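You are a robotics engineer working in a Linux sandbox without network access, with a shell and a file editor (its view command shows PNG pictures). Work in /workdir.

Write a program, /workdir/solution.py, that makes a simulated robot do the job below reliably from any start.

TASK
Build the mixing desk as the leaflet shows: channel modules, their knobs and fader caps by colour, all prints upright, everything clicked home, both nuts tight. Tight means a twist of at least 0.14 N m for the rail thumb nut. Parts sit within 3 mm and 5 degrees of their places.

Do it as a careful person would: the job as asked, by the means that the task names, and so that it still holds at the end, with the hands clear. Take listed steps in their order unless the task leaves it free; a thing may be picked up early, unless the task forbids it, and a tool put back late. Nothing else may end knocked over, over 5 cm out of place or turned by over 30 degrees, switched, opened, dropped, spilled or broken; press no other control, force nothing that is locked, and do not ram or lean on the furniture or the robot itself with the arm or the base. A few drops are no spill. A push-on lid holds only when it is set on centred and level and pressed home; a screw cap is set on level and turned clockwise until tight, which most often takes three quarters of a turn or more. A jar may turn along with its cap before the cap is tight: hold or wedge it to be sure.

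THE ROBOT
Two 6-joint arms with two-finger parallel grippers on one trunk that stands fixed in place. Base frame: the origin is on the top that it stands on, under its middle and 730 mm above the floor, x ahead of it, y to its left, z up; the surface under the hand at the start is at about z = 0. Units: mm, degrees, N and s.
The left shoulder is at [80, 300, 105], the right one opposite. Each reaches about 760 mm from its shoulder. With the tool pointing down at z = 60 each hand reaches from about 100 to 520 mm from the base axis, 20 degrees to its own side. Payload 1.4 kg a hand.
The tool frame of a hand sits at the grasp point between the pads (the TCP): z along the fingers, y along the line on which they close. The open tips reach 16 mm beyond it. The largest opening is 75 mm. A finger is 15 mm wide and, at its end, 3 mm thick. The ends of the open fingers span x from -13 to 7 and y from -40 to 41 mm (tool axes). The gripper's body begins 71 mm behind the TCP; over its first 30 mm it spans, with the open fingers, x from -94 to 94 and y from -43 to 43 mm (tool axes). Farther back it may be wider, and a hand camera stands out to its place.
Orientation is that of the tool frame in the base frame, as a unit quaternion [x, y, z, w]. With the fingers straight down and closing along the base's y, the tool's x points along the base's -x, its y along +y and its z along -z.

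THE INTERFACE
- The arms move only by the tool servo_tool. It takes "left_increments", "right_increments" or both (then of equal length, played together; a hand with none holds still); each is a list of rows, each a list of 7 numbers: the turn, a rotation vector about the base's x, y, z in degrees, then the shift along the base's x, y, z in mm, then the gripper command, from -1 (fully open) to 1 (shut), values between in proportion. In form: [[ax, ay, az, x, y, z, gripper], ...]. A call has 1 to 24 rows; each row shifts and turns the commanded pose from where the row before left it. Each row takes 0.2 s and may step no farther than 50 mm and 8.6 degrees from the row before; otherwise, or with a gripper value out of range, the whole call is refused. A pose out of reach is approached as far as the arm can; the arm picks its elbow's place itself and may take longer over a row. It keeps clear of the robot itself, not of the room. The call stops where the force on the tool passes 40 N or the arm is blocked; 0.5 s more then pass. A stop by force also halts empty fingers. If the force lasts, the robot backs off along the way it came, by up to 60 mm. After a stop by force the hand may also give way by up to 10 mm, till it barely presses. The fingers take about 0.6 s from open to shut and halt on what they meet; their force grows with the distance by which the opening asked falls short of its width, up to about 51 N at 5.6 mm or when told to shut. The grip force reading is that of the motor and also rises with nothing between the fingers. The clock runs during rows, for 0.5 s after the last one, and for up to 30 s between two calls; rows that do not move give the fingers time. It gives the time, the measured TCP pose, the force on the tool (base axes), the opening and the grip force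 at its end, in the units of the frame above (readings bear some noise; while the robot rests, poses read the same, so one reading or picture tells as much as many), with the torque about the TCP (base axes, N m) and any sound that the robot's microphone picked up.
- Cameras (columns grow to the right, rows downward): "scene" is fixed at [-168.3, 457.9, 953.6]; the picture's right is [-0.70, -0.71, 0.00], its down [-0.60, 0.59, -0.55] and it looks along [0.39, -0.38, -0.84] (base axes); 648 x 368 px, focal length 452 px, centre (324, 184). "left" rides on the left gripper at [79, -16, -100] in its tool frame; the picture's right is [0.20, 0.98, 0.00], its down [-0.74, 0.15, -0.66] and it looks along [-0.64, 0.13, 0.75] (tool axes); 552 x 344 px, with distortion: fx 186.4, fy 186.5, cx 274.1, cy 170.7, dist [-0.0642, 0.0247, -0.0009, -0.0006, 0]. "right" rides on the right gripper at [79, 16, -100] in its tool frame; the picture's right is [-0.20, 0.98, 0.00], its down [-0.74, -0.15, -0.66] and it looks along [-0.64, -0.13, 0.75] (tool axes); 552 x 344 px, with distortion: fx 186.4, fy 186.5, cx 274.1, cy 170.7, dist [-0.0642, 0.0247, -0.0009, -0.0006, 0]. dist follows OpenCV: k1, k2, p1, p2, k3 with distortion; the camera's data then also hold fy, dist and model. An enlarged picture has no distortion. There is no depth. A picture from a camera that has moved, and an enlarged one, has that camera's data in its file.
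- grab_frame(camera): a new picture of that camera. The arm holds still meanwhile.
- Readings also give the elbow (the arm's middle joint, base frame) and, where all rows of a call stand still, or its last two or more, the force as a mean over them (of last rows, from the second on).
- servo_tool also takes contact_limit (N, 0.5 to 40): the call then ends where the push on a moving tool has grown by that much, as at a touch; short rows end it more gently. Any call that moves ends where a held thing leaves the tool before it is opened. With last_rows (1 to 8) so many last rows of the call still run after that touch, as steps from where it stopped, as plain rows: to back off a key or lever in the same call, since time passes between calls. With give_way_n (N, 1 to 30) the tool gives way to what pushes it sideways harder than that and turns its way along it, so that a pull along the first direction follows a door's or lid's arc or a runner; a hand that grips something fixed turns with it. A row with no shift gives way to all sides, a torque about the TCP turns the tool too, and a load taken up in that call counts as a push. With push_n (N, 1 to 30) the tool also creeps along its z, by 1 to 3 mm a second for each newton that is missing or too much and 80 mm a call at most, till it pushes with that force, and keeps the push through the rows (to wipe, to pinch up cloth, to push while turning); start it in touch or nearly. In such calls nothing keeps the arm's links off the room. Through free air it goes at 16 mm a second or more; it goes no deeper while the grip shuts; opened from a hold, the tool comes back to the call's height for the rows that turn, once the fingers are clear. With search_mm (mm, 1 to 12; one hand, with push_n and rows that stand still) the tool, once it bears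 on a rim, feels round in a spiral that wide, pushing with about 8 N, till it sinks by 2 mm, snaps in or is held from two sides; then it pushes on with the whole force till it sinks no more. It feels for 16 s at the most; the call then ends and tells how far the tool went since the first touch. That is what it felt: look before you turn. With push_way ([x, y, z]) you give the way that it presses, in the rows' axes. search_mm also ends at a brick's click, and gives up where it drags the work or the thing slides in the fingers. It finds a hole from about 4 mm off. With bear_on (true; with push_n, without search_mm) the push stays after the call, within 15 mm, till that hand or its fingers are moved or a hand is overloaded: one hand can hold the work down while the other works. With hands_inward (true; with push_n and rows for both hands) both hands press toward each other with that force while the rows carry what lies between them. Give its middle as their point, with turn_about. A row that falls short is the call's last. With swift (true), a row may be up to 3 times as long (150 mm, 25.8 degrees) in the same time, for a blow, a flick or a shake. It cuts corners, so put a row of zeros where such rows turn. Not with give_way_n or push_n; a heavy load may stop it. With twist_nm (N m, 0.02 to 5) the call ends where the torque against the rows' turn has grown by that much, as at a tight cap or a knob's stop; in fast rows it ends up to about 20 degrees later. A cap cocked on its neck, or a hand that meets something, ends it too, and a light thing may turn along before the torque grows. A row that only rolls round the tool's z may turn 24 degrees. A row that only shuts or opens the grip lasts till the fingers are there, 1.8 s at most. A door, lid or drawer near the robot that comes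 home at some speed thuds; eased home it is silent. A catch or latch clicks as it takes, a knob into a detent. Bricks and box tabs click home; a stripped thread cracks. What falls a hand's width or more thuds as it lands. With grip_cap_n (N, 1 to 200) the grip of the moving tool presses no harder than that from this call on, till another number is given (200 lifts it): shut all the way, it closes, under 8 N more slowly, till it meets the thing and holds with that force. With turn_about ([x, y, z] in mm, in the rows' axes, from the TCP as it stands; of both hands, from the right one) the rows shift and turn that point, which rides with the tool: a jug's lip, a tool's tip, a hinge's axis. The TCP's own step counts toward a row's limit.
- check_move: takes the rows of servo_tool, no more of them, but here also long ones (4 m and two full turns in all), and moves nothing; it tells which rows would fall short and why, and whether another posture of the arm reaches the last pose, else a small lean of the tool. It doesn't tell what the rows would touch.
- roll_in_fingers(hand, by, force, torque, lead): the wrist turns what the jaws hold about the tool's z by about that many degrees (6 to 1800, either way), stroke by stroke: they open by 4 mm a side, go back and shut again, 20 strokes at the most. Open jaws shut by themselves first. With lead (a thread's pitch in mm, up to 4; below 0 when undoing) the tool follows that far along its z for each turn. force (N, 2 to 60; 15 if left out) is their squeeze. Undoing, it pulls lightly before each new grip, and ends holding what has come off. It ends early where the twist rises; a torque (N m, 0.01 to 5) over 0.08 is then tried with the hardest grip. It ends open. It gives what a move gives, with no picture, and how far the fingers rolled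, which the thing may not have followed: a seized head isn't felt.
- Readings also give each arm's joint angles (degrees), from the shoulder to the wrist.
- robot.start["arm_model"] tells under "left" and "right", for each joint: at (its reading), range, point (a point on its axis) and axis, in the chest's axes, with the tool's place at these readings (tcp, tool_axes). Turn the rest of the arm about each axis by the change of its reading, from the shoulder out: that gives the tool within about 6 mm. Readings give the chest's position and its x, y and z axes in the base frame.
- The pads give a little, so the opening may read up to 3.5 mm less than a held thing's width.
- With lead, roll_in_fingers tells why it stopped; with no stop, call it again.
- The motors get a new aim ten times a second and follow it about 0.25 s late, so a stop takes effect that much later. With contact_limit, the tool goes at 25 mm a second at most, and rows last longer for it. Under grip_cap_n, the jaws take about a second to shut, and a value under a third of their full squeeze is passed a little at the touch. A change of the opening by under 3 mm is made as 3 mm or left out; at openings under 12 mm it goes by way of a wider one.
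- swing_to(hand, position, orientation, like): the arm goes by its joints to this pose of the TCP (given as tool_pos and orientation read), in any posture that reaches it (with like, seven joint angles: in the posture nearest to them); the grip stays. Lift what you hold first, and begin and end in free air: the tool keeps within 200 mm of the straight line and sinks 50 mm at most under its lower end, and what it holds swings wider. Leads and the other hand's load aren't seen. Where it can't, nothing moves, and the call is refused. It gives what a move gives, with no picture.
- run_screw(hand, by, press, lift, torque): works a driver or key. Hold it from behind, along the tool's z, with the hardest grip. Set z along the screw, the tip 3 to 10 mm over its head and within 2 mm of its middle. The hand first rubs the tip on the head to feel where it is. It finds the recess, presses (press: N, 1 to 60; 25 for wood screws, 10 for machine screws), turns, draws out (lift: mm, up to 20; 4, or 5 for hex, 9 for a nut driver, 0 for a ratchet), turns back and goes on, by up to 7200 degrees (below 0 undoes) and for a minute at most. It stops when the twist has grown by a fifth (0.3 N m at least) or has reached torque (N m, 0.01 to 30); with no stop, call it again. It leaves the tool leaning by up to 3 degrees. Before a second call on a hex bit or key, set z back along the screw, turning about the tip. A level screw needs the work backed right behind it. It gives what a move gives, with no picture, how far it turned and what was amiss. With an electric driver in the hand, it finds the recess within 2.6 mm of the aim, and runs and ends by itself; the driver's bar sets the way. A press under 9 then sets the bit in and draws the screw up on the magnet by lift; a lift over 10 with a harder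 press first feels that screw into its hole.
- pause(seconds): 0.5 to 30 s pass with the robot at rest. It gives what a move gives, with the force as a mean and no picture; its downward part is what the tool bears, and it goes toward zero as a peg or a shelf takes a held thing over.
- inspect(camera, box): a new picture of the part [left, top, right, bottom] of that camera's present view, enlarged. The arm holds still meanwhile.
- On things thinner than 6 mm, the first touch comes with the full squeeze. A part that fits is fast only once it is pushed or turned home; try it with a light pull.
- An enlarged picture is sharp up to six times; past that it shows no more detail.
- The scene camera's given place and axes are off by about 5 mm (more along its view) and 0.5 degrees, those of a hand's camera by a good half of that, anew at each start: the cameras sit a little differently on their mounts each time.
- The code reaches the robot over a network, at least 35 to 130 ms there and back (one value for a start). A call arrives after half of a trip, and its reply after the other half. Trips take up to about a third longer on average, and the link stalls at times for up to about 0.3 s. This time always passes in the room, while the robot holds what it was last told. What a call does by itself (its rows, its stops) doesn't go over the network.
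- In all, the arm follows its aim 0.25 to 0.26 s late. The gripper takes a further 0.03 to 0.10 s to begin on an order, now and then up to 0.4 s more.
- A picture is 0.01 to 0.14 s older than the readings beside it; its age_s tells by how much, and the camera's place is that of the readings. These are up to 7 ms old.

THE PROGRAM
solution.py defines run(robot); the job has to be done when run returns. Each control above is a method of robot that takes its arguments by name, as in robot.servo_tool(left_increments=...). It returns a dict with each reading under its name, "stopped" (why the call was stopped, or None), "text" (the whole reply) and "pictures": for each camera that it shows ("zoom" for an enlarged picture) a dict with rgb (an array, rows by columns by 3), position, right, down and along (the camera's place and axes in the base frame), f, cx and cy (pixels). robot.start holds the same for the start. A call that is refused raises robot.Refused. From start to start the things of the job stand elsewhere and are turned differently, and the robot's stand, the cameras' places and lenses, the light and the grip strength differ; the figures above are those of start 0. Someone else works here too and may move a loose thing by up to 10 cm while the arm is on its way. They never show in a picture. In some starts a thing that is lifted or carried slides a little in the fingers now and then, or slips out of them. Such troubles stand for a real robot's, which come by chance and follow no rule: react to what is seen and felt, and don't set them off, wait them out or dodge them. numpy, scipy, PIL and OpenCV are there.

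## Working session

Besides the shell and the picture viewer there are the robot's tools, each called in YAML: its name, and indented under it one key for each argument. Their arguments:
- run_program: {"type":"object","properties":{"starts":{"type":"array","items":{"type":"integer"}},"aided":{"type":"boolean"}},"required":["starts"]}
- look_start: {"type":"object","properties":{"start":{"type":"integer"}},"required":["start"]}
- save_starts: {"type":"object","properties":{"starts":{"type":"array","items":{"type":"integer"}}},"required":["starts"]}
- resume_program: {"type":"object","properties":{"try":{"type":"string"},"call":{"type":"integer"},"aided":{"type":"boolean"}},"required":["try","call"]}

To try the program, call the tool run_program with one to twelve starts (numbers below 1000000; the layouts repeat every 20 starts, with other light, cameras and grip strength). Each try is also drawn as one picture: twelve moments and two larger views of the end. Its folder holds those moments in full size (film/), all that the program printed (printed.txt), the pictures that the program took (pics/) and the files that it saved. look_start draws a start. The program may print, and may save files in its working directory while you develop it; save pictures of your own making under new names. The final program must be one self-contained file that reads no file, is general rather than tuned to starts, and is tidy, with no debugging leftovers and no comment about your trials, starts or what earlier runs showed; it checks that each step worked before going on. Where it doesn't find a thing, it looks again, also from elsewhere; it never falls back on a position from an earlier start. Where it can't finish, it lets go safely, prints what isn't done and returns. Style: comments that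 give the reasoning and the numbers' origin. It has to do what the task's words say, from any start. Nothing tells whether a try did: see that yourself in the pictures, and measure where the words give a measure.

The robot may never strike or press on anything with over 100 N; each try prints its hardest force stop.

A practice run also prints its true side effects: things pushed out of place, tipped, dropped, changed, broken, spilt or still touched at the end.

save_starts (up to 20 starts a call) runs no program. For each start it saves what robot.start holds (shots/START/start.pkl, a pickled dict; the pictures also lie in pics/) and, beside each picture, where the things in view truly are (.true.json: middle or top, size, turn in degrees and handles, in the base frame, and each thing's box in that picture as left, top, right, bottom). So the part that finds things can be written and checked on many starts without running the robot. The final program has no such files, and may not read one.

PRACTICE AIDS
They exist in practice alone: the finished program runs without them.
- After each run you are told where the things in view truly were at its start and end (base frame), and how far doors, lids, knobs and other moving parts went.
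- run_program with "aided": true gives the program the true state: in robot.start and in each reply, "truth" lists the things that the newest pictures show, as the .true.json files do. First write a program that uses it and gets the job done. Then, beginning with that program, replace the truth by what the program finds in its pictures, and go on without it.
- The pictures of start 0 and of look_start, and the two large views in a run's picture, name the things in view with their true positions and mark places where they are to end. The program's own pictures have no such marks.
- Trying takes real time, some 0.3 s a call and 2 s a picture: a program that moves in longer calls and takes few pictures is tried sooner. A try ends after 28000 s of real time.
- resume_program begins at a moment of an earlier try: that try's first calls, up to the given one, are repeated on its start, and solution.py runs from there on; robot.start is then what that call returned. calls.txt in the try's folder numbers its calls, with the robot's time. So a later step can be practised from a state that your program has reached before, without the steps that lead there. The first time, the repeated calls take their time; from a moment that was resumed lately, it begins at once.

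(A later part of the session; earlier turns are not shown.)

```bash
cd /workdir; ls; wc -l src/*; cat src/40_arm.py
```

```text
bak_025
bak_026
bak_027
bak_028
bak_030
bak_031
bak_032
dev
header.txt
old
pics
runs
shots
solution.py
src
start0
tools
view
   226 src/10_geometry.py
   159 src/20_shapes.py
   276 src/30_vision.py
    74 src/35_room.py
   364 src/40_arm.py
   294 src/45_parts.py
   254 src/50_bench.py
   226 src/55_blobs.py
   263 src/60_planner.py
   455 src/70_job.py
  2591 total


# --------------------------------------------------------------------------
# The arms
# --------------------------------------------------------------------------

# Axes, links and ranges as in robot.start["arm_model"]. The joints are waist,
# shoulder, elbow, wrist pitch, wrist side tilt and roll.
AXES = (Z, Y, Y, Y, X, Z)
LINKS = (at(20, 0, 0), at(0, 0, 264), at(-60, 0, 245), at(0, 0, 74), HERE, at(44, 0, 166.3))
LOWEST, HIGHEST = np.array([[-148, -88, 16, -88, -88, -118], [148, 118, 175, 88, 88, 118]])
SHOULDER = np.eye(6)[1]
# Drawn in, with the fingers down and as high as the wrist then allows.
TUCKED = np.array([0.0, 0, 92, 85, 0, 0])
WIDEST, TIP = 75.0, 16.0
UPPER_ARM = Shape([drum((37, 37), (-300, 40), sides=12)], pitch=400)
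# What the readings miss, as standard deviations: the joints' zeros, their sag
# under the hand's weight, the pose of the arm's foot and the camera's mount.
ERRORS = np.array([0.1, 2, 2, 3, 3, 3] + [0.3] * 6 + [1, 1, 4, 30, 30, 12] + [0.5] * 3 + [2.5] * 3)
# What even the calibrated readings miss: backlash and the links' bending.
PLAY = leeway(0.12, 0.5)
# Degrees by which each joint gives way to 1 N m, as read while pressing.
SOFTNESS = np.array([0.15, 0.12, 0.17, 4, 4, 4])
# The joints' friction shows as up to 5 N, so this much is a sure sign of contact.
TOUCH = 6.5


def chain(q):
    """The frames of shoulder, elbow, wrist, knuckle (twice) and tool, from the arm's foot."""
    links = (turn(axis, q[..., i]) @ LINKS[i] for i, axis in enumerate(AXES))
    return list(itertools.accumulate(links, np.matmul))


def solve(T):
    """The joint angles for tool poses given from the arm's foot; nan where there are none."""
    knuckle = apply(T, -place(LINKS[5]))
    waist = np.arctan2(knuckle[..., 1], knuckle[..., 0])
    M = turn(Z, -np.degrees(waist)) @ T
    pitch = np.arctan2(M[..., 0, 2], M[..., 2, 2]) % (2 * np.pi)
    out, up = norm(knuckle[..., :2]) - 20 - 74 * np.sin(pitch), knuckle[..., 2] - 74 * np.cos(pitch)
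    upper, fore = 264, np.hypot(245, 60)
    with np.errstate(invalid="ignore"):
        bend = np.arccos((out ** 2 + up ** 2 - upper ** 2 - fore ** 2) / (2 * upper * fore))
    shoulder = np.arctan2(out, up) - np.arctan2(fore * np.sin(bend), upper + fore * np.cos(bend))
    elbow = bend + np.arctan2(60, 245)
    side, roll = np.arcsin(np.clip(-M[..., 1, 2], -1, 1)), np.arctan2(M[..., 1, 0], M[..., 1, 1])
    return np.degrees(np.stack([waist, shoulder, elbow, pitch - shoulder - elbow, side, roll], -1))


def spare_range(q):
    """Degrees to the nearest end of a joint's range; negative out of reach."""
    return np.nan_to_num(np.minimum(q - LOWEST, HIGHEST - q).min(-1), nan=-99)


def levers(q, point):
    """About each joint, the lever of a downward force on a point of the tool."""
    frames = chain(q)
    point = apply(frames[5], point)
    return np.stack([dot(np.cross(Z, point - place(F)), F[..., :3, :3] @ axis)
                     for F, axis in zip([HERE] + frames, AXES)], -1)


def loads(q):
    """The levers of the hand's weight, each as a share of a long one."""
    return levers(q, (-29, 0, -96)) / (1, 400, 300, 150, 70, 15)


@functools.cache
def hand_shape(opening):
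    """Fingers, body and drive in the tool frame."""
    # z, back edge, inner and outer face of a finger, from its tip to its root.
    levels = ((TIP, -4.9, 0, 2.5), (-9.6, -26.4, 0.6, 7.5), (-38, -51, 2.2, 19.6),
              (-49.3, -74, 2.9, 24.4), (-62, -96, 2, 27))
    rings = [[rectangle((back, 7), sorted(side * (opening / 2 + t) for t in faces), z)
              for side in (-1, 1)] for z, back, *faces in levels]
    solids = [Solid(root, tip) for tips, roots in zip(rings, rings[1:])
              for tip, root in zip(tips, roots)]
    solids += [box((-97, 9), (-44, 44), (-88, -62)), drum((31, 31), (-166, -88), (-44, 0), 8)]
    return Shape(solids, pitch=50)


def balls(points, radius):
    return np.c_[points, np.full(len(points), radius)]


@functools.cache
def hand_balls(opening, sign):
    """The hand as rows of x, y, z and radius, densest at the fingertips."""
    solids = hand_shape(opening).solids
    camera = np.array([87, -18 * sign, -110])
    return np.vstack([balls(s.skin(4), 0) for s in solids[:2]]
                     + [balls(s.skin(12), 2) for s in solids[2:4]]
                     + [balls(s.skin(20), 7) for s in solids[4:]]
                     + [balls(np.linspace((-20, 0, -130), camera, 6), 14), balls([camera], 24)])


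@functools.cache
def lookouts():
    """Joint angles that hold the hand, pointing more or less down, above all parts."""
    low, high = np.array([[-115, -25, 35, 45, -35, -112], [115, 55, 130, 85, 35, 112]])
    q = np.random.default_rng(0).uniform(low, high, (60000, 6))
    T = chain(q)[5]
    return q[(abs(T[:, 2, 3] - 95) < 55) & (T[:, 2, 2] < -0.72) & (norm(T[:, :2, 3]) > 130)][:6000]


def camera_pose(picture):
    axes = np.c_[picture["right"], picture["down"], picture["along"]]
    return at(picture["position"]) @ nudge(np.r_[rotvec(axes), 0, 0, 0])


class Arm:
    """One arm: its readings, its calibration against the desk and its moves.

    Joint angles are always readings or commands; poses are always true ones.
    """

    def __init__(self, robot, name):
        self.robot, self.name, self.sign = robot, name, 1 if name == "left" else -1
        self.foot = self.stand = at(60, 300 * self.sign, 105)
        self.errors, self.doubt, self.sightings = np.zeros(24), np.diag(ERRORS), []
        # What the last picture of the desk says is still amiss just where the hand is.
        self.shift, self.clicks = HERE, 0
        self.note(robot.start)
        self.aim, self.span, self.load = self.q, WIDEST, np.zeros((0, 4))
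        self.lens, self.cast = robot.start["pictures"][name], np.ones(3)
        self.mount = inv(self.foot @ chain(self.q)[5]) @ camera_pose(self.lens)

    def note(self, reply):
        def reading(what):
            return np.array(reply[f"{self.name}_{what}"], float)

        j, mirror = reading("joint angles"), -self.sign
        q = np.array([mirror * j[0], j[1], j[3], j[4], mirror * (j[5] - 90), mirror * j[6]])
        # The tool's place is given more finely than the angles are.
        T = chain(q)[5]
        finer = solve(at(reading("tool_pos") - place(self.foot @ T)) @ T)
        self.q = finer if abs(finer - q).max() < 0.5 else q
        self.opening = float(reading("opening"))
        self.force, self.torque = (self.stand[:3, :3] @ reading(r) for r in ("ft_force", "torque"))

    def ask(self, tool, **arguments):
        """Call the robot and count the clicks that it has heard."""
        try:
            reply = tool(**arguments)
        except self.robot.Refused as why:
            raise Setback(f"the {self.name} arm refused: {why}") from None
        sounds = [line for line in reply["text"].splitlines() if line.startswith("heard")]
        self.clicks += any("snap" in line or "click" in line for line in sounds)
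        return reply

    # Where the arm truly is

    def base(self, errors):
        return self.shift @ nudge(errors[12:18], place(self.stand)) @ self.stand

    def frames(self, q, errors=None):
        e = self.errors if errors is None else errors
        base = self.base(e)
        return [base @ F for F in chain(q + e[:6] + e[6:12] * loads(q))]

    def camera(self, q, errors=None):
        e = self.errors if errors is None else errors
        return self.frames(q, e)[5] @ self.mount @ nudge(e[18:])

    def joints(self, T):
        q = solve(inv(self.base(self.errors)) @ T) - self.errors[:6]
        return q - self.errors[6:12] * loads(q)

    @property
    def tool(self):
        return self.frames(self.q)[5]

    def misses(self, q, seen, errors):
        """The steps by which desks seen from the camera lie off the true one, and their
        slopes against the errors."""
        def steps(e):
            desk = self.camera(q, e) @ seen
            return np.concatenate([rotvec(desk), place(desk)], -1)

        now = steps(errors)
        return now, np.stack([steps(errors + 0.01 * e) - now for e in np.eye(24)], -1) * 100

    def spread(self):
        """How far the desk may seem to lie off its place in a picture taken now."""
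        J = self.misses(self.q, inv(self.camera(self.q)), self.errors)[1] @ self.doubt
        return np.linalg.cholesky(J @ J.T + 4 * PLAY ** 2)

    def learn(self, view, desk):
        """Add a fit of the desk and estimate the errors anew from all fits so far."""
        self.shift = HERE
        scatter = inv(desk.information + 1e-4 * np.eye(6)) + PLAY ** 2
        self.sightings.append((self.q, inv(view.T) @ desk.T, inv(np.linalg.cholesky(scatter))))
        q, seen, whiten = (np.array(column) for column in zip(*self.sightings))
        trust = np.ones(len(q))
        for _ in range(3):
            miss, slope = self.misses(q, seen, self.errors)
            J = (whiten @ slope * trust[:, None, None]).reshape(-1, 24) * ERRORS
            miss = dot(whiten, miss[:, None])
            doubt = inv(J.T @ J + np.eye(24))
            change = -doubt @ (J.T @ (miss * trust[:, None]).ravel() + self.errors / ERRORS)
            self.errors = self.errors + ERRORS * change
            # A fit that disagrees with the rest by over four deviations counts less.
            left = miss + (whiten @ slope) @ (ERRORS * change)
            trust = 1 / np.sqrt(1 + dot(left, left) / 16)
        self.doubt = ERRORS[:, None] * np.linalg.cholesky(doubt)

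    def anchor(self, view, desk):
        """Take the hand to be just where a fit of the desk, made in this posture, puts it."""
        self.shift = inv(desk.T) @ view.T @ inv(self.camera(self.q)) @ self.shift

    # Pictures

    def look(self, blockers, point=None, radius=0.0):
        """The whole view, or as large a one as shows a ball about the point."""
        T = self.camera(self.q)
        frames = self.frames(self.q)
        blockers = [*blockers, (UPPER_ARM, frames[1]),
                    (hand_shape(round(self.opening + 1)), frames[5])]
        view = View(self.lens, T)
        half = view.size / 2
        zoom = 1 if point is None else half[1] * norm(point - view.eye) / view.focal[1] / radius
        if zoom < 1.1:
            picture = self.ask(self.robot.grab_frame, camera=self.name)["pictures"][self.name]
        else:
            half = half / min(zoom, 6)
            middle = np.clip(view.project(point), half, view.size - half)
            window = np.r_[middle - half, middle + half].tolist()
            picture = self.ask(self.robot.inspect, camera=self.name, box=window)["pictures"]["zoom"]
        view = View(picture, T, blockers)
        view.rgb /= self.cast
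        return view

    # Moves

    def clearance(self, room, q, hand):
        """The least gap between the room and the forearm or the balls that ride on the tool,
        or between those and the upper arm."""
        frames = self.frames(q)
        elbow, wrist, knuckle = (place(F) for F in frames[1:4])
        links = np.concatenate([np.linspace(elbow, wrist, 7, axis=-2),
                                np.linspace(wrist, knuckle, 3, axis=-2)], -2)
        points = np.concatenate([apply(frames[5], hand[:, :3]), links], -2)
        own = apply(inv(frames[1]) @ frames[5], hand[:, :3])
        own[..., 2] -= np.clip(own[..., 2], -264, 0)
        return np.minimum(room.gaps(points, np.r_[hand[:, 3], np.full(10, 42)]).min(-1),
                          (norm(own) - hand[:, 3] - 40).min(-1))

    def play(self, path, rest=1, **options):
        """Command a list of joint angles row by row, then so many rows of rest."""
        path = np.vstack([self.aim, *path, *[path[-1]] * rest])
        T = chain(path)[5]
        rows = np.c_[rotvec(T[1:] @ inv(T[:-1])), np.diff(place(T), axis=0),
                     np.full(len(T) - 1, 1 - 2 * self.span / WIDEST)].round(4)
        for first in range(0, len(rows), 24):
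            options[f"{self.name}_increments"] = rows[first:first + 24].tolist()
            reply = self.ask(self.robot.servo_tool, **options)
            self.note(reply)
            self.aim = self.q if reply["stopped"] else path[min(first + 24, len(rows))]
            if reply["stopped"]:
                raise Setback(reply["stopped"])

    def glide(self, T, pace=10, gain=1.0, **options):
        """Move the tool straight to a pose nearby, by so many mm a row.

        The command moves by what is left to go, so that repeated calls take up
        the few mm by which the joints' friction holds the tool back.
        """
        now = self.tool
        step = gain * step_of(T @ inv(now), place(now))
        count = int(1 + max(norm(step[:3]) / 6, norm(step[3:]) / pace))
        line = [nudge(step * k / count, place(now)) @ now for k in range(count + 1)]
        q = self.joints(np.array(line))
        path = self.aim + q[1:] - q[0]
        if spare_range(path).min() < -1.5:
            raise Setback(f"the {self.name} arm cannot reach")
        self.play(path, **options)

    def settle(self, T, tolerance):
        """Glide on till the readings put the fingertips where T has them, or they touch."""
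        for _ in range(4):
            if norm(self.force) > 1.5 * TOUCH:
                return self.relax()
            if norm(apply(self.tool, TIP * Z) - apply(T, TIP * Z)) < tolerance:
                break
            self.glide(T, gain=0.85)

    def lower(self, by):
        self.glide(at(0, 0, -by) @ self.tool)

    def bear(self, force, point=TIP * Z):
        """Press straight down with a point of the tool that is in touch with something.

        The wrist is so soft that a hand which is merely sent downwards pushes along
        the line from wrist to fingertips: that cocks a part and shoves the desk. So
        each joint is commanded ahead of its reading by just its share of the force.
        """
        aim = self.q + SOFTNESS * levers(self.q, point) * force / 1000
        self.play(stepped([self.aim, np.clip(aim, LOWEST - 1.5, HIGHEST + 1.5)], 20, 6)[1:])

    def relax(self):
        """Take back all push. The links spring back too, so it takes two goes."""
        for _ in range(2):
            self.bear(0)

    def grip(self, span):
        self.span = float(np.clip(span, 0, WIDEST))
        self.play([self.aim])

    def follow(self, corners, pace=35):
        """Go through joint angles in free air, by so many mm a row."""
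        self.play(stepped([self.aim, *corners], pace, 7.5)[1:])
        # At rest the joints stand about where they are commanded. Leaning towards
        # their readings mends what is not known of the command after a stop.
        self.aim = (self.aim + self.q) / 2

    def waypoints(self, ends):
        """The two ends of a way, the same raised or drawn in, and lookouts between them."""
        tucked = np.c_[ends[:, 0], np.tile(TUCKED[1:], (2, 1))]
        detours = norm(lookouts()[:, None] - ends).sum(1)
        stops = np.vstack([*(ends - lift * SHOULDER for lift in (0, 5, 12, 22)),
                           self.joints(at(0, 0, 30) @ self.frames(ends)[5]),
                           tucked, tucked - 20 * SHOULDER,
                           lookouts()[np.argsort(detours)[:1500:50]]])
        return stops[spare_range(stops) >= min(spare_range(ends).min(), 0)]

    def travel(self, room, goal):
        """Go to the joint angles by the shortest way that stays clear. The legs between
        waypoints are checked only as they come into question."""
        if spare_range(goal) < -1.5:
            raise Setback(f"the {self.name} arm cannot reach")
        hand = np.vstack([hand_balls(round(max(self.opening, self.span)), self.sign), self.load])
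        ends = np.array([self.aim, goal])
        tight, tips = self.clearance(room, ends, hand), place(self.frames(ends)[5])
        stops, lack, least = self.waypoints(ends), {}, {}
        cost = norm(stops[:, None] - stops) + 3
        while True:
            before, legs = shortest_path(cost, indices=0, return_predecessors=True)[1], [(1, 1)]
            while legs[0][0]:
                legs.insert(0, (before[legs[0][0]], legs[0][0]))
            legs.pop()
            if set(legs) <= set(lack):
                break
            for leg in set(legs) - set(lack):
                path = stepped(stops[list(leg)], 10, 4)
                gaps = self.clearance(room, path, hand)
                # 24 mm allow for corners cut at speed; near its ends a way may be as tight as they.
                need = (tight - 3 + norm(place(self.frames(path)[5])[:, None] - tips) / 4).min(1)
                lack[leg], least[leg] = max((np.minimum(need, 24) - gaps).max(), 0), gaps.min()
                cost[leg] += 10 * lack[leg] + 3 * lack[leg] ** 2
        if min(map(least.get, legs)) < min(tight.min() - 5, 2):
            raise Setback(f"the {self.name} arm finds no clear way")
        self.shift = HERE
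        self.follow([stops[k] for _, k in legs], 35 if max(map(lack.get, legs)) < 8 else 10)


def stepped(corners, shift, angle):
    """A path through joint angles with steps of the tool of at most so many mm and degrees."""
    path = [corners[0]]
    for a, b in zip(corners, corners[1:]):
        T = chain(np.linspace(a, b, 13))[5]
        steps = 12 * max(norm(np.diff(place(T), axis=0)).max() / shift,
                         norm(rotvec(T[1:] @ inv(T[:-1]))).max() / angle)
        path += list(np.linspace(a, b, int(np.ceil(steps - 1e-6)) + 1)[1:])
    return np.array(path + [corners[-1]] * (len(path) == 1))
```

```bash
cd /workdir; cat dev/probe.py; cat /tmp/pr2.py; cat dev/tracer.py; cat dev/whole.py
```

```text
import sys,re;sys.path.insert(0,'/workdir/dev')
from core import *
def run(robot):
    arms=[Arm(robot,'right'),Arm(robot,'left')]
    for arm in arms: arm.follow([arm.aim-8*SHOULDER,np.r_[arm.aim[0],TUCKED[1:]]])
    rng=np.random.default_rng(1);out=[]
    for arm,other in (arms,arms[::-1]):
        other.follow([np.r_[70*other.sign,TUCKED[1:]]]);arm.follow([TUCKED])
        for _ in range(700):
            while True:
                q=rng.uniform((-125,-45,90,-10,-55,-115),(125,50,173,88,55,115));T=arm.foot@chain(q)[5]
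                if 0<T[2,3]<150 and T[2,2]<-.45 and spare_range(q)>2 and T[0,3]>20 and norm(chain(q)[5][:2,3])<330: break
            mid=np.r_[q[0],TUCKED[1]-5,80,70,q[4:]]
            way=np.vstack([np.linspace(arm.aim,mid,6),np.linspace(mid,q,20)[1:]]);T=chain(way)[5];g=rng.uniform(-1,1)
            rows=np.c_[rotvec(T[1:]@inv(T[:-1])),np.diff(place(T),axis=0),np.full(len(T)-1,g)].round(4)
            try: t=robot.check_move(**{arm.name+'_increments':rows.tolist()})['text']
            except robot.Refused as e: t='REFUSED '+str(e)
            out.append((arm.sign,way,g,t))
    pickle.dump(out,open('probe.pkl','wb'))
import sys,re;sys.path.insert(0,'/workdir/dev')
from load import *
from scipy.optimize import differential_evolution as de
O=pickle.load(open('/workdir/runs/034_start0/probe.pkl','rb'))
Q=np.array([o[0] for o in O]);F=chain(Q);base=at(60,-300,105)
good=np.array(['every row' in o[2] or 'another posture' in o[2] for o in O]);bad=~good
hand=hand_balls(38,-1);P=apply(base@F[5],hand[:,:3]);r=hand[:,3]
def cap(P,a,b):
    a,b=np.array(a,float),np.array(b,float);t=np.clip((P-a)@(b-a)/((b-a)@(b-a)),0,1);return norm(P-a-t[...,None]*(b-a))
T=base@F[5]
def gaps(x):
    pts=apply(T,np.linspace(x[:3],x[3:6],5))
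    return np.stack([cap(pts,(x[6],-x[7],x[8]),(x[6],x[7],x[8])).min(-1)-x[9],cap(pts,(x[10],-300,-50),(x[10],-300,x[11])).min(-1)-x[12],
      cap(apply(inv(F[1])@F[5],np.linspace(x[:3],x[3:6],5)),(0,0,-264),(0,0,0)).min(-1)-x[13]],-1)
def loss(x):
    g=gaps(x).min(-1);return np.log1p(np.exp(np.clip(np.where(good,-g,g)/2,-30,30))).clip(0,4).sum()
x=de(loss,[(-100,100),(-30,30),(-170,20)]*2+[(-20,120),(100,400),(0,200),(40,220),(30,100),(0,200),(40,200),(20,160)],seed=1,maxiter=400,popsize=10,tol=1e-3).x
g=gaps(x);print(x,(g.min(-1)[good]<0).sum(),(g.min(-1)[bad]>0).sum(),g[:2],np.bincount(g[bad].argmin(-1)))
for k in np.flatnonzero(bad&(g.min(-1)>0))[:12]: print(Q[k].round(),g[k].round(),place(T[k]).round(),O[k][2][38:130])
"""dev layer: log what the job does"""
from hook import *
def wrap(cls,name,after=None,before=None):
    f=getattr(cls,name)
    def g(s,*a,**k):
        if before: before(s,*a,**k)
        r=f(s,*a,**k)
        if after: after(s,r,*a,**k)
        return r
    setattr(cls,name,g)
def tilt(T): return round(float(angle_between(T[:3,2],Z)),1)
def htilt(T): return None if T is None else round(float(angle_between(T[:3,2],-Z)))
r1=lambda x:np.round(x,1)
wrap(Part,'study',lambda s,r,v,f:log('study',s.name,getattr(v,'n',0),r,r1(s.middle),'tilt',tilt(s.T),'ev',s.evidence.round()))
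wrap(Planner,'choose',lambda s,r,p,w:log('choose',p.name,r.arm.name,'cost',r1(r.cost),'lean',htilt(r.tool),'w',r1(r.width),'hold',r1(place(inv(p.T)@r.tool)),htilt(inv(p.T)@r.tool)))
def _fl(s,r,p,v):
    c=apply(s.held,p.shape.centre);s._v=v
    log('  load',v.n,f'f{v.focal[0]:.0f} {r[0].score:.2f} {r[0].length:.0f}',r1(step_of(r[0].T@inv(s.held),c)),f'| {r[1].score:.2f} {r[1].length:.0f}',r1(step_of(r[1].T@inv(s.held),c)) if r[1].score>r[0].score+.05 else '',s.arm.opening)
    pickle.dump(('load',v.n,p.name,s.held,s.doubt,s.arm.tool),LOADS);LOADS.flush()
LOADS=open('loads.pkl','ab')
wrap(Job,'fit_load',_fl)
_lal=Job.look_at_load
def lal(s,p):
    h=s.held;_lal(s,p);st=step_of(s.held@inv(h),apply(h,p.shape.centre))
    if norm(st[3:])>2.5 or norm(st[:3])>6: log('  SLID',p.name,r1(st),'up',r1(s.arm.tool[2,:3]))
Job.look_at_load=lal
wrap(Job,'look_at_desk',lambda s,r,a,v:log('  desk',v.n,f'{r.score:.2f} {r.length:.0f}',r1(step_of(r.T,place(a.tool)))))
TRUE={'battery':'plug-in battery pack','meter':'level meter module','phones knob':'headphone level knob','aerial':'stub aerial','rail':'module clamp rail'}
def true_name(p): return TRUE.get(p.name) or p.name.replace(' knob',' channel knob').replace(' module',' channel module')
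START=int(os.getcwd().split('start')[-1]) if 'start' in os.getcwd() else 0
def _loc(s,T,p):
    tr=[t for t in getattr(s._v,'truth',None) or [] if t['name']==true_name(p)];err=''
    if tr:
        mid=(p.shape.corners.min(0)+p.shape.corners.max(0))/2
        err='err '+str(r1(apply(T,mid)-apply(inv(desk_true(START)),tr[0]['centre'])))+f" t{tr[0]['tilt']}"
    log('  at',r1(place(T)-place(p.seat)),'tilt',r1(swing(Z,T[:3,2])[:2]),'yaw %.1f'%((rotvec(T@inv(p.seat))[2]+90)%180-90) if len(p.feet)>1 else '','F',s.arm.force.round(),err)
wrap(Job,'locate',_loc)
def rows(name):
    f=getattr(Job,name)
    def g(s,*a,**k):
        rows=[];arm=s.arm;play=arm.play;t0=place(arm.tool)
        def p(*a,**k): play(*a,**k);rows.append(f'{(place(arm.tool)-t0)[2]:.1f}:{arm.force[2]:.0f}')
        arm.play=p
        try: f(s,*a,**k)
        finally:
            del arm.play
            if rows: log('  '+name,s.clicked,*rows,'side',r1(place(arm.tool)-t0)[:2],'F',arm.force[:2].round())
    setattr(Job,name,g)
for name in ('touch','press','draw_out'): rows(name)
_cd=Bench.check_desk
def cd(s):
    d=s.desk;_cd(s);log('CHECK desk',r1(step_of(s.desk@inv(d),place(d))))
Bench.check_desk=cd
wrap(Job,'seat',before=lambda s,p,t:log('SEAT',p.name,'lean',htilt(t),'q',s.arm.joints(t).round()))
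wrap(Job,'seat',lambda s,r,p,t:p.push and log('HOME',p.name,'click'))
wrap(Job,'put_down',before=lambda s,p,t:log('PUT',p.name,'lean',htilt(t),'at',r1(place(t@s.held)),'tilt',tilt(t@s.held)))
wrap(Job,'find_on_desk',lambda s,r,a,p:log('  on desk',p.name,f'{r.score:.2f}',r1(place(r.T)-place(p.seat)),'tilt',tilt(r.T)))
wrap(Job,'near_seat',lambda s,r,a,p,*k:log('HOME',p.name,r))
wrap(Job,'stroke',lambda s,r,p:log('STROKE',r[0].name,len(r[1]),'lean',htilt(r[1][0])))
wrap(Job,'wind',lambda s,r,a,p:log('  wind',r,'step',np.argmin(norm(p-a.q)),len(p),'T',a.torque[2],'F',r1(a.force),'open',a.opening))
_ti=Job.tighten
def ti(s,p):
    _ti(s,p)
    if p.name=='right nut' and RECHECK:
        l=[x for x in s.parts if x.name=='left nut'][0];log('RECHECK');
        with contextlib.suppress(Setback): _ti(s,l)
        l.done=l.seated=True
RECHECK=False
Job.tighten=ti
def _go(s,p,w):
    s.arms[0].play([s.arms[0].aim],rest=0);snapshot(s,p.name)
wrap(Job,'fit_part',before=_go)
def _print(*a): log('PRINT',*a);print(*[str(x)[:110] for x in a])
core.print=_print
def snapshot(job,tag):
    d=dict(n=Proxy.n,arms=[{k:v for k,v in a.__dict__.items() if k not in('robot',)} for a in job.arms],parts=[{k:getattr(p,k) for k in('T','doubt','evidence','seated','done','last_seen','bearings','layovers','seat','likely')} for p in job.parts],
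           job={k:getattr(job,k) for k in('width','doubt','held','clicks','lifted','desk')},arm=job.arm and job.arm.name)
    os.makedirs('s',exist_ok=True);pickle.dump(d,open(f's/{Proxy.n:04d}.pkl','wb'));log('snapshot',Proxy.n,tag)
def restore(robot,path):
    d=pickle.load(open(path,'rb'));start=robot.start
    class Rb: Refused=robot.Refused
    Rb.start=pickle.load(open(f"/workdir/shots/{int(path.split('start')[1].split('/')[0])%20}/start.pkl",'rb'))
    job=Job(Rb);px=Proxy(robot);Proxy.n=d['n']
    for a,x in zip(job.arms,d['arms']): a.__dict__.update(x);a.robot=px
    for p,x in zip(job.parts,d['parts']): p.__dict__.update(x)
    job.__dict__.update(d['job']);job.arm=d['arm'] and job.arms[d['arm']=='right'];job.furnish();return job

wrap(Scout,'survey',before=lambda s,w,c,*a:log('SURVEY',len(w),w[0].name,r1(c)))
wrap(Scout,'clashes',lambda s,r,p:r and log('clash',p.name))
class Cap_(BaseException): pass
def trial(robot,cap=5000,goes=8,job=None):
    """whole job, but parts that keep failing are skipped and the real time is capped"""
    def check(s,*a,**k):
        if time.time()-T0>cap and not s.arm: raise Cap_()
    wrap(Bench,'go',before=check);wrap(Job,'fit_part',before=check)
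    whole=Job.assemble;core.GOES=goes
    fp=Job.fit_part
    def guarded(s,*a):
        try: return fp(s,*a)
        except Setback: raise
        except Exception as e:
            import traceback;log('BUG',traceback.format_exc());raise Setback('BUG '+repr(e))
    Job.fit_part=guarded
    def assemble(s):
        while True:
            try: return whole(s)
            except Setback as e:
                p=[p for p in s.parts if not p.done][0];_print('SKIP',p.name);p.done=True
                for o in s.parts:
                    if isinstance(p,Module) and o.tone==p.tone or isinstance(p,Rail) and isinstance(o,Nut): o.done=True
    Job.assemble=assemble
    try: core.run(Proxy(robot)) if job is None else job.assemble()
    except Cap_: _print('TIME CAP')
import sys;sys.path.insert(0,'/workdir/dev')
from tracer import *
def run(robot): trial(robot)
```

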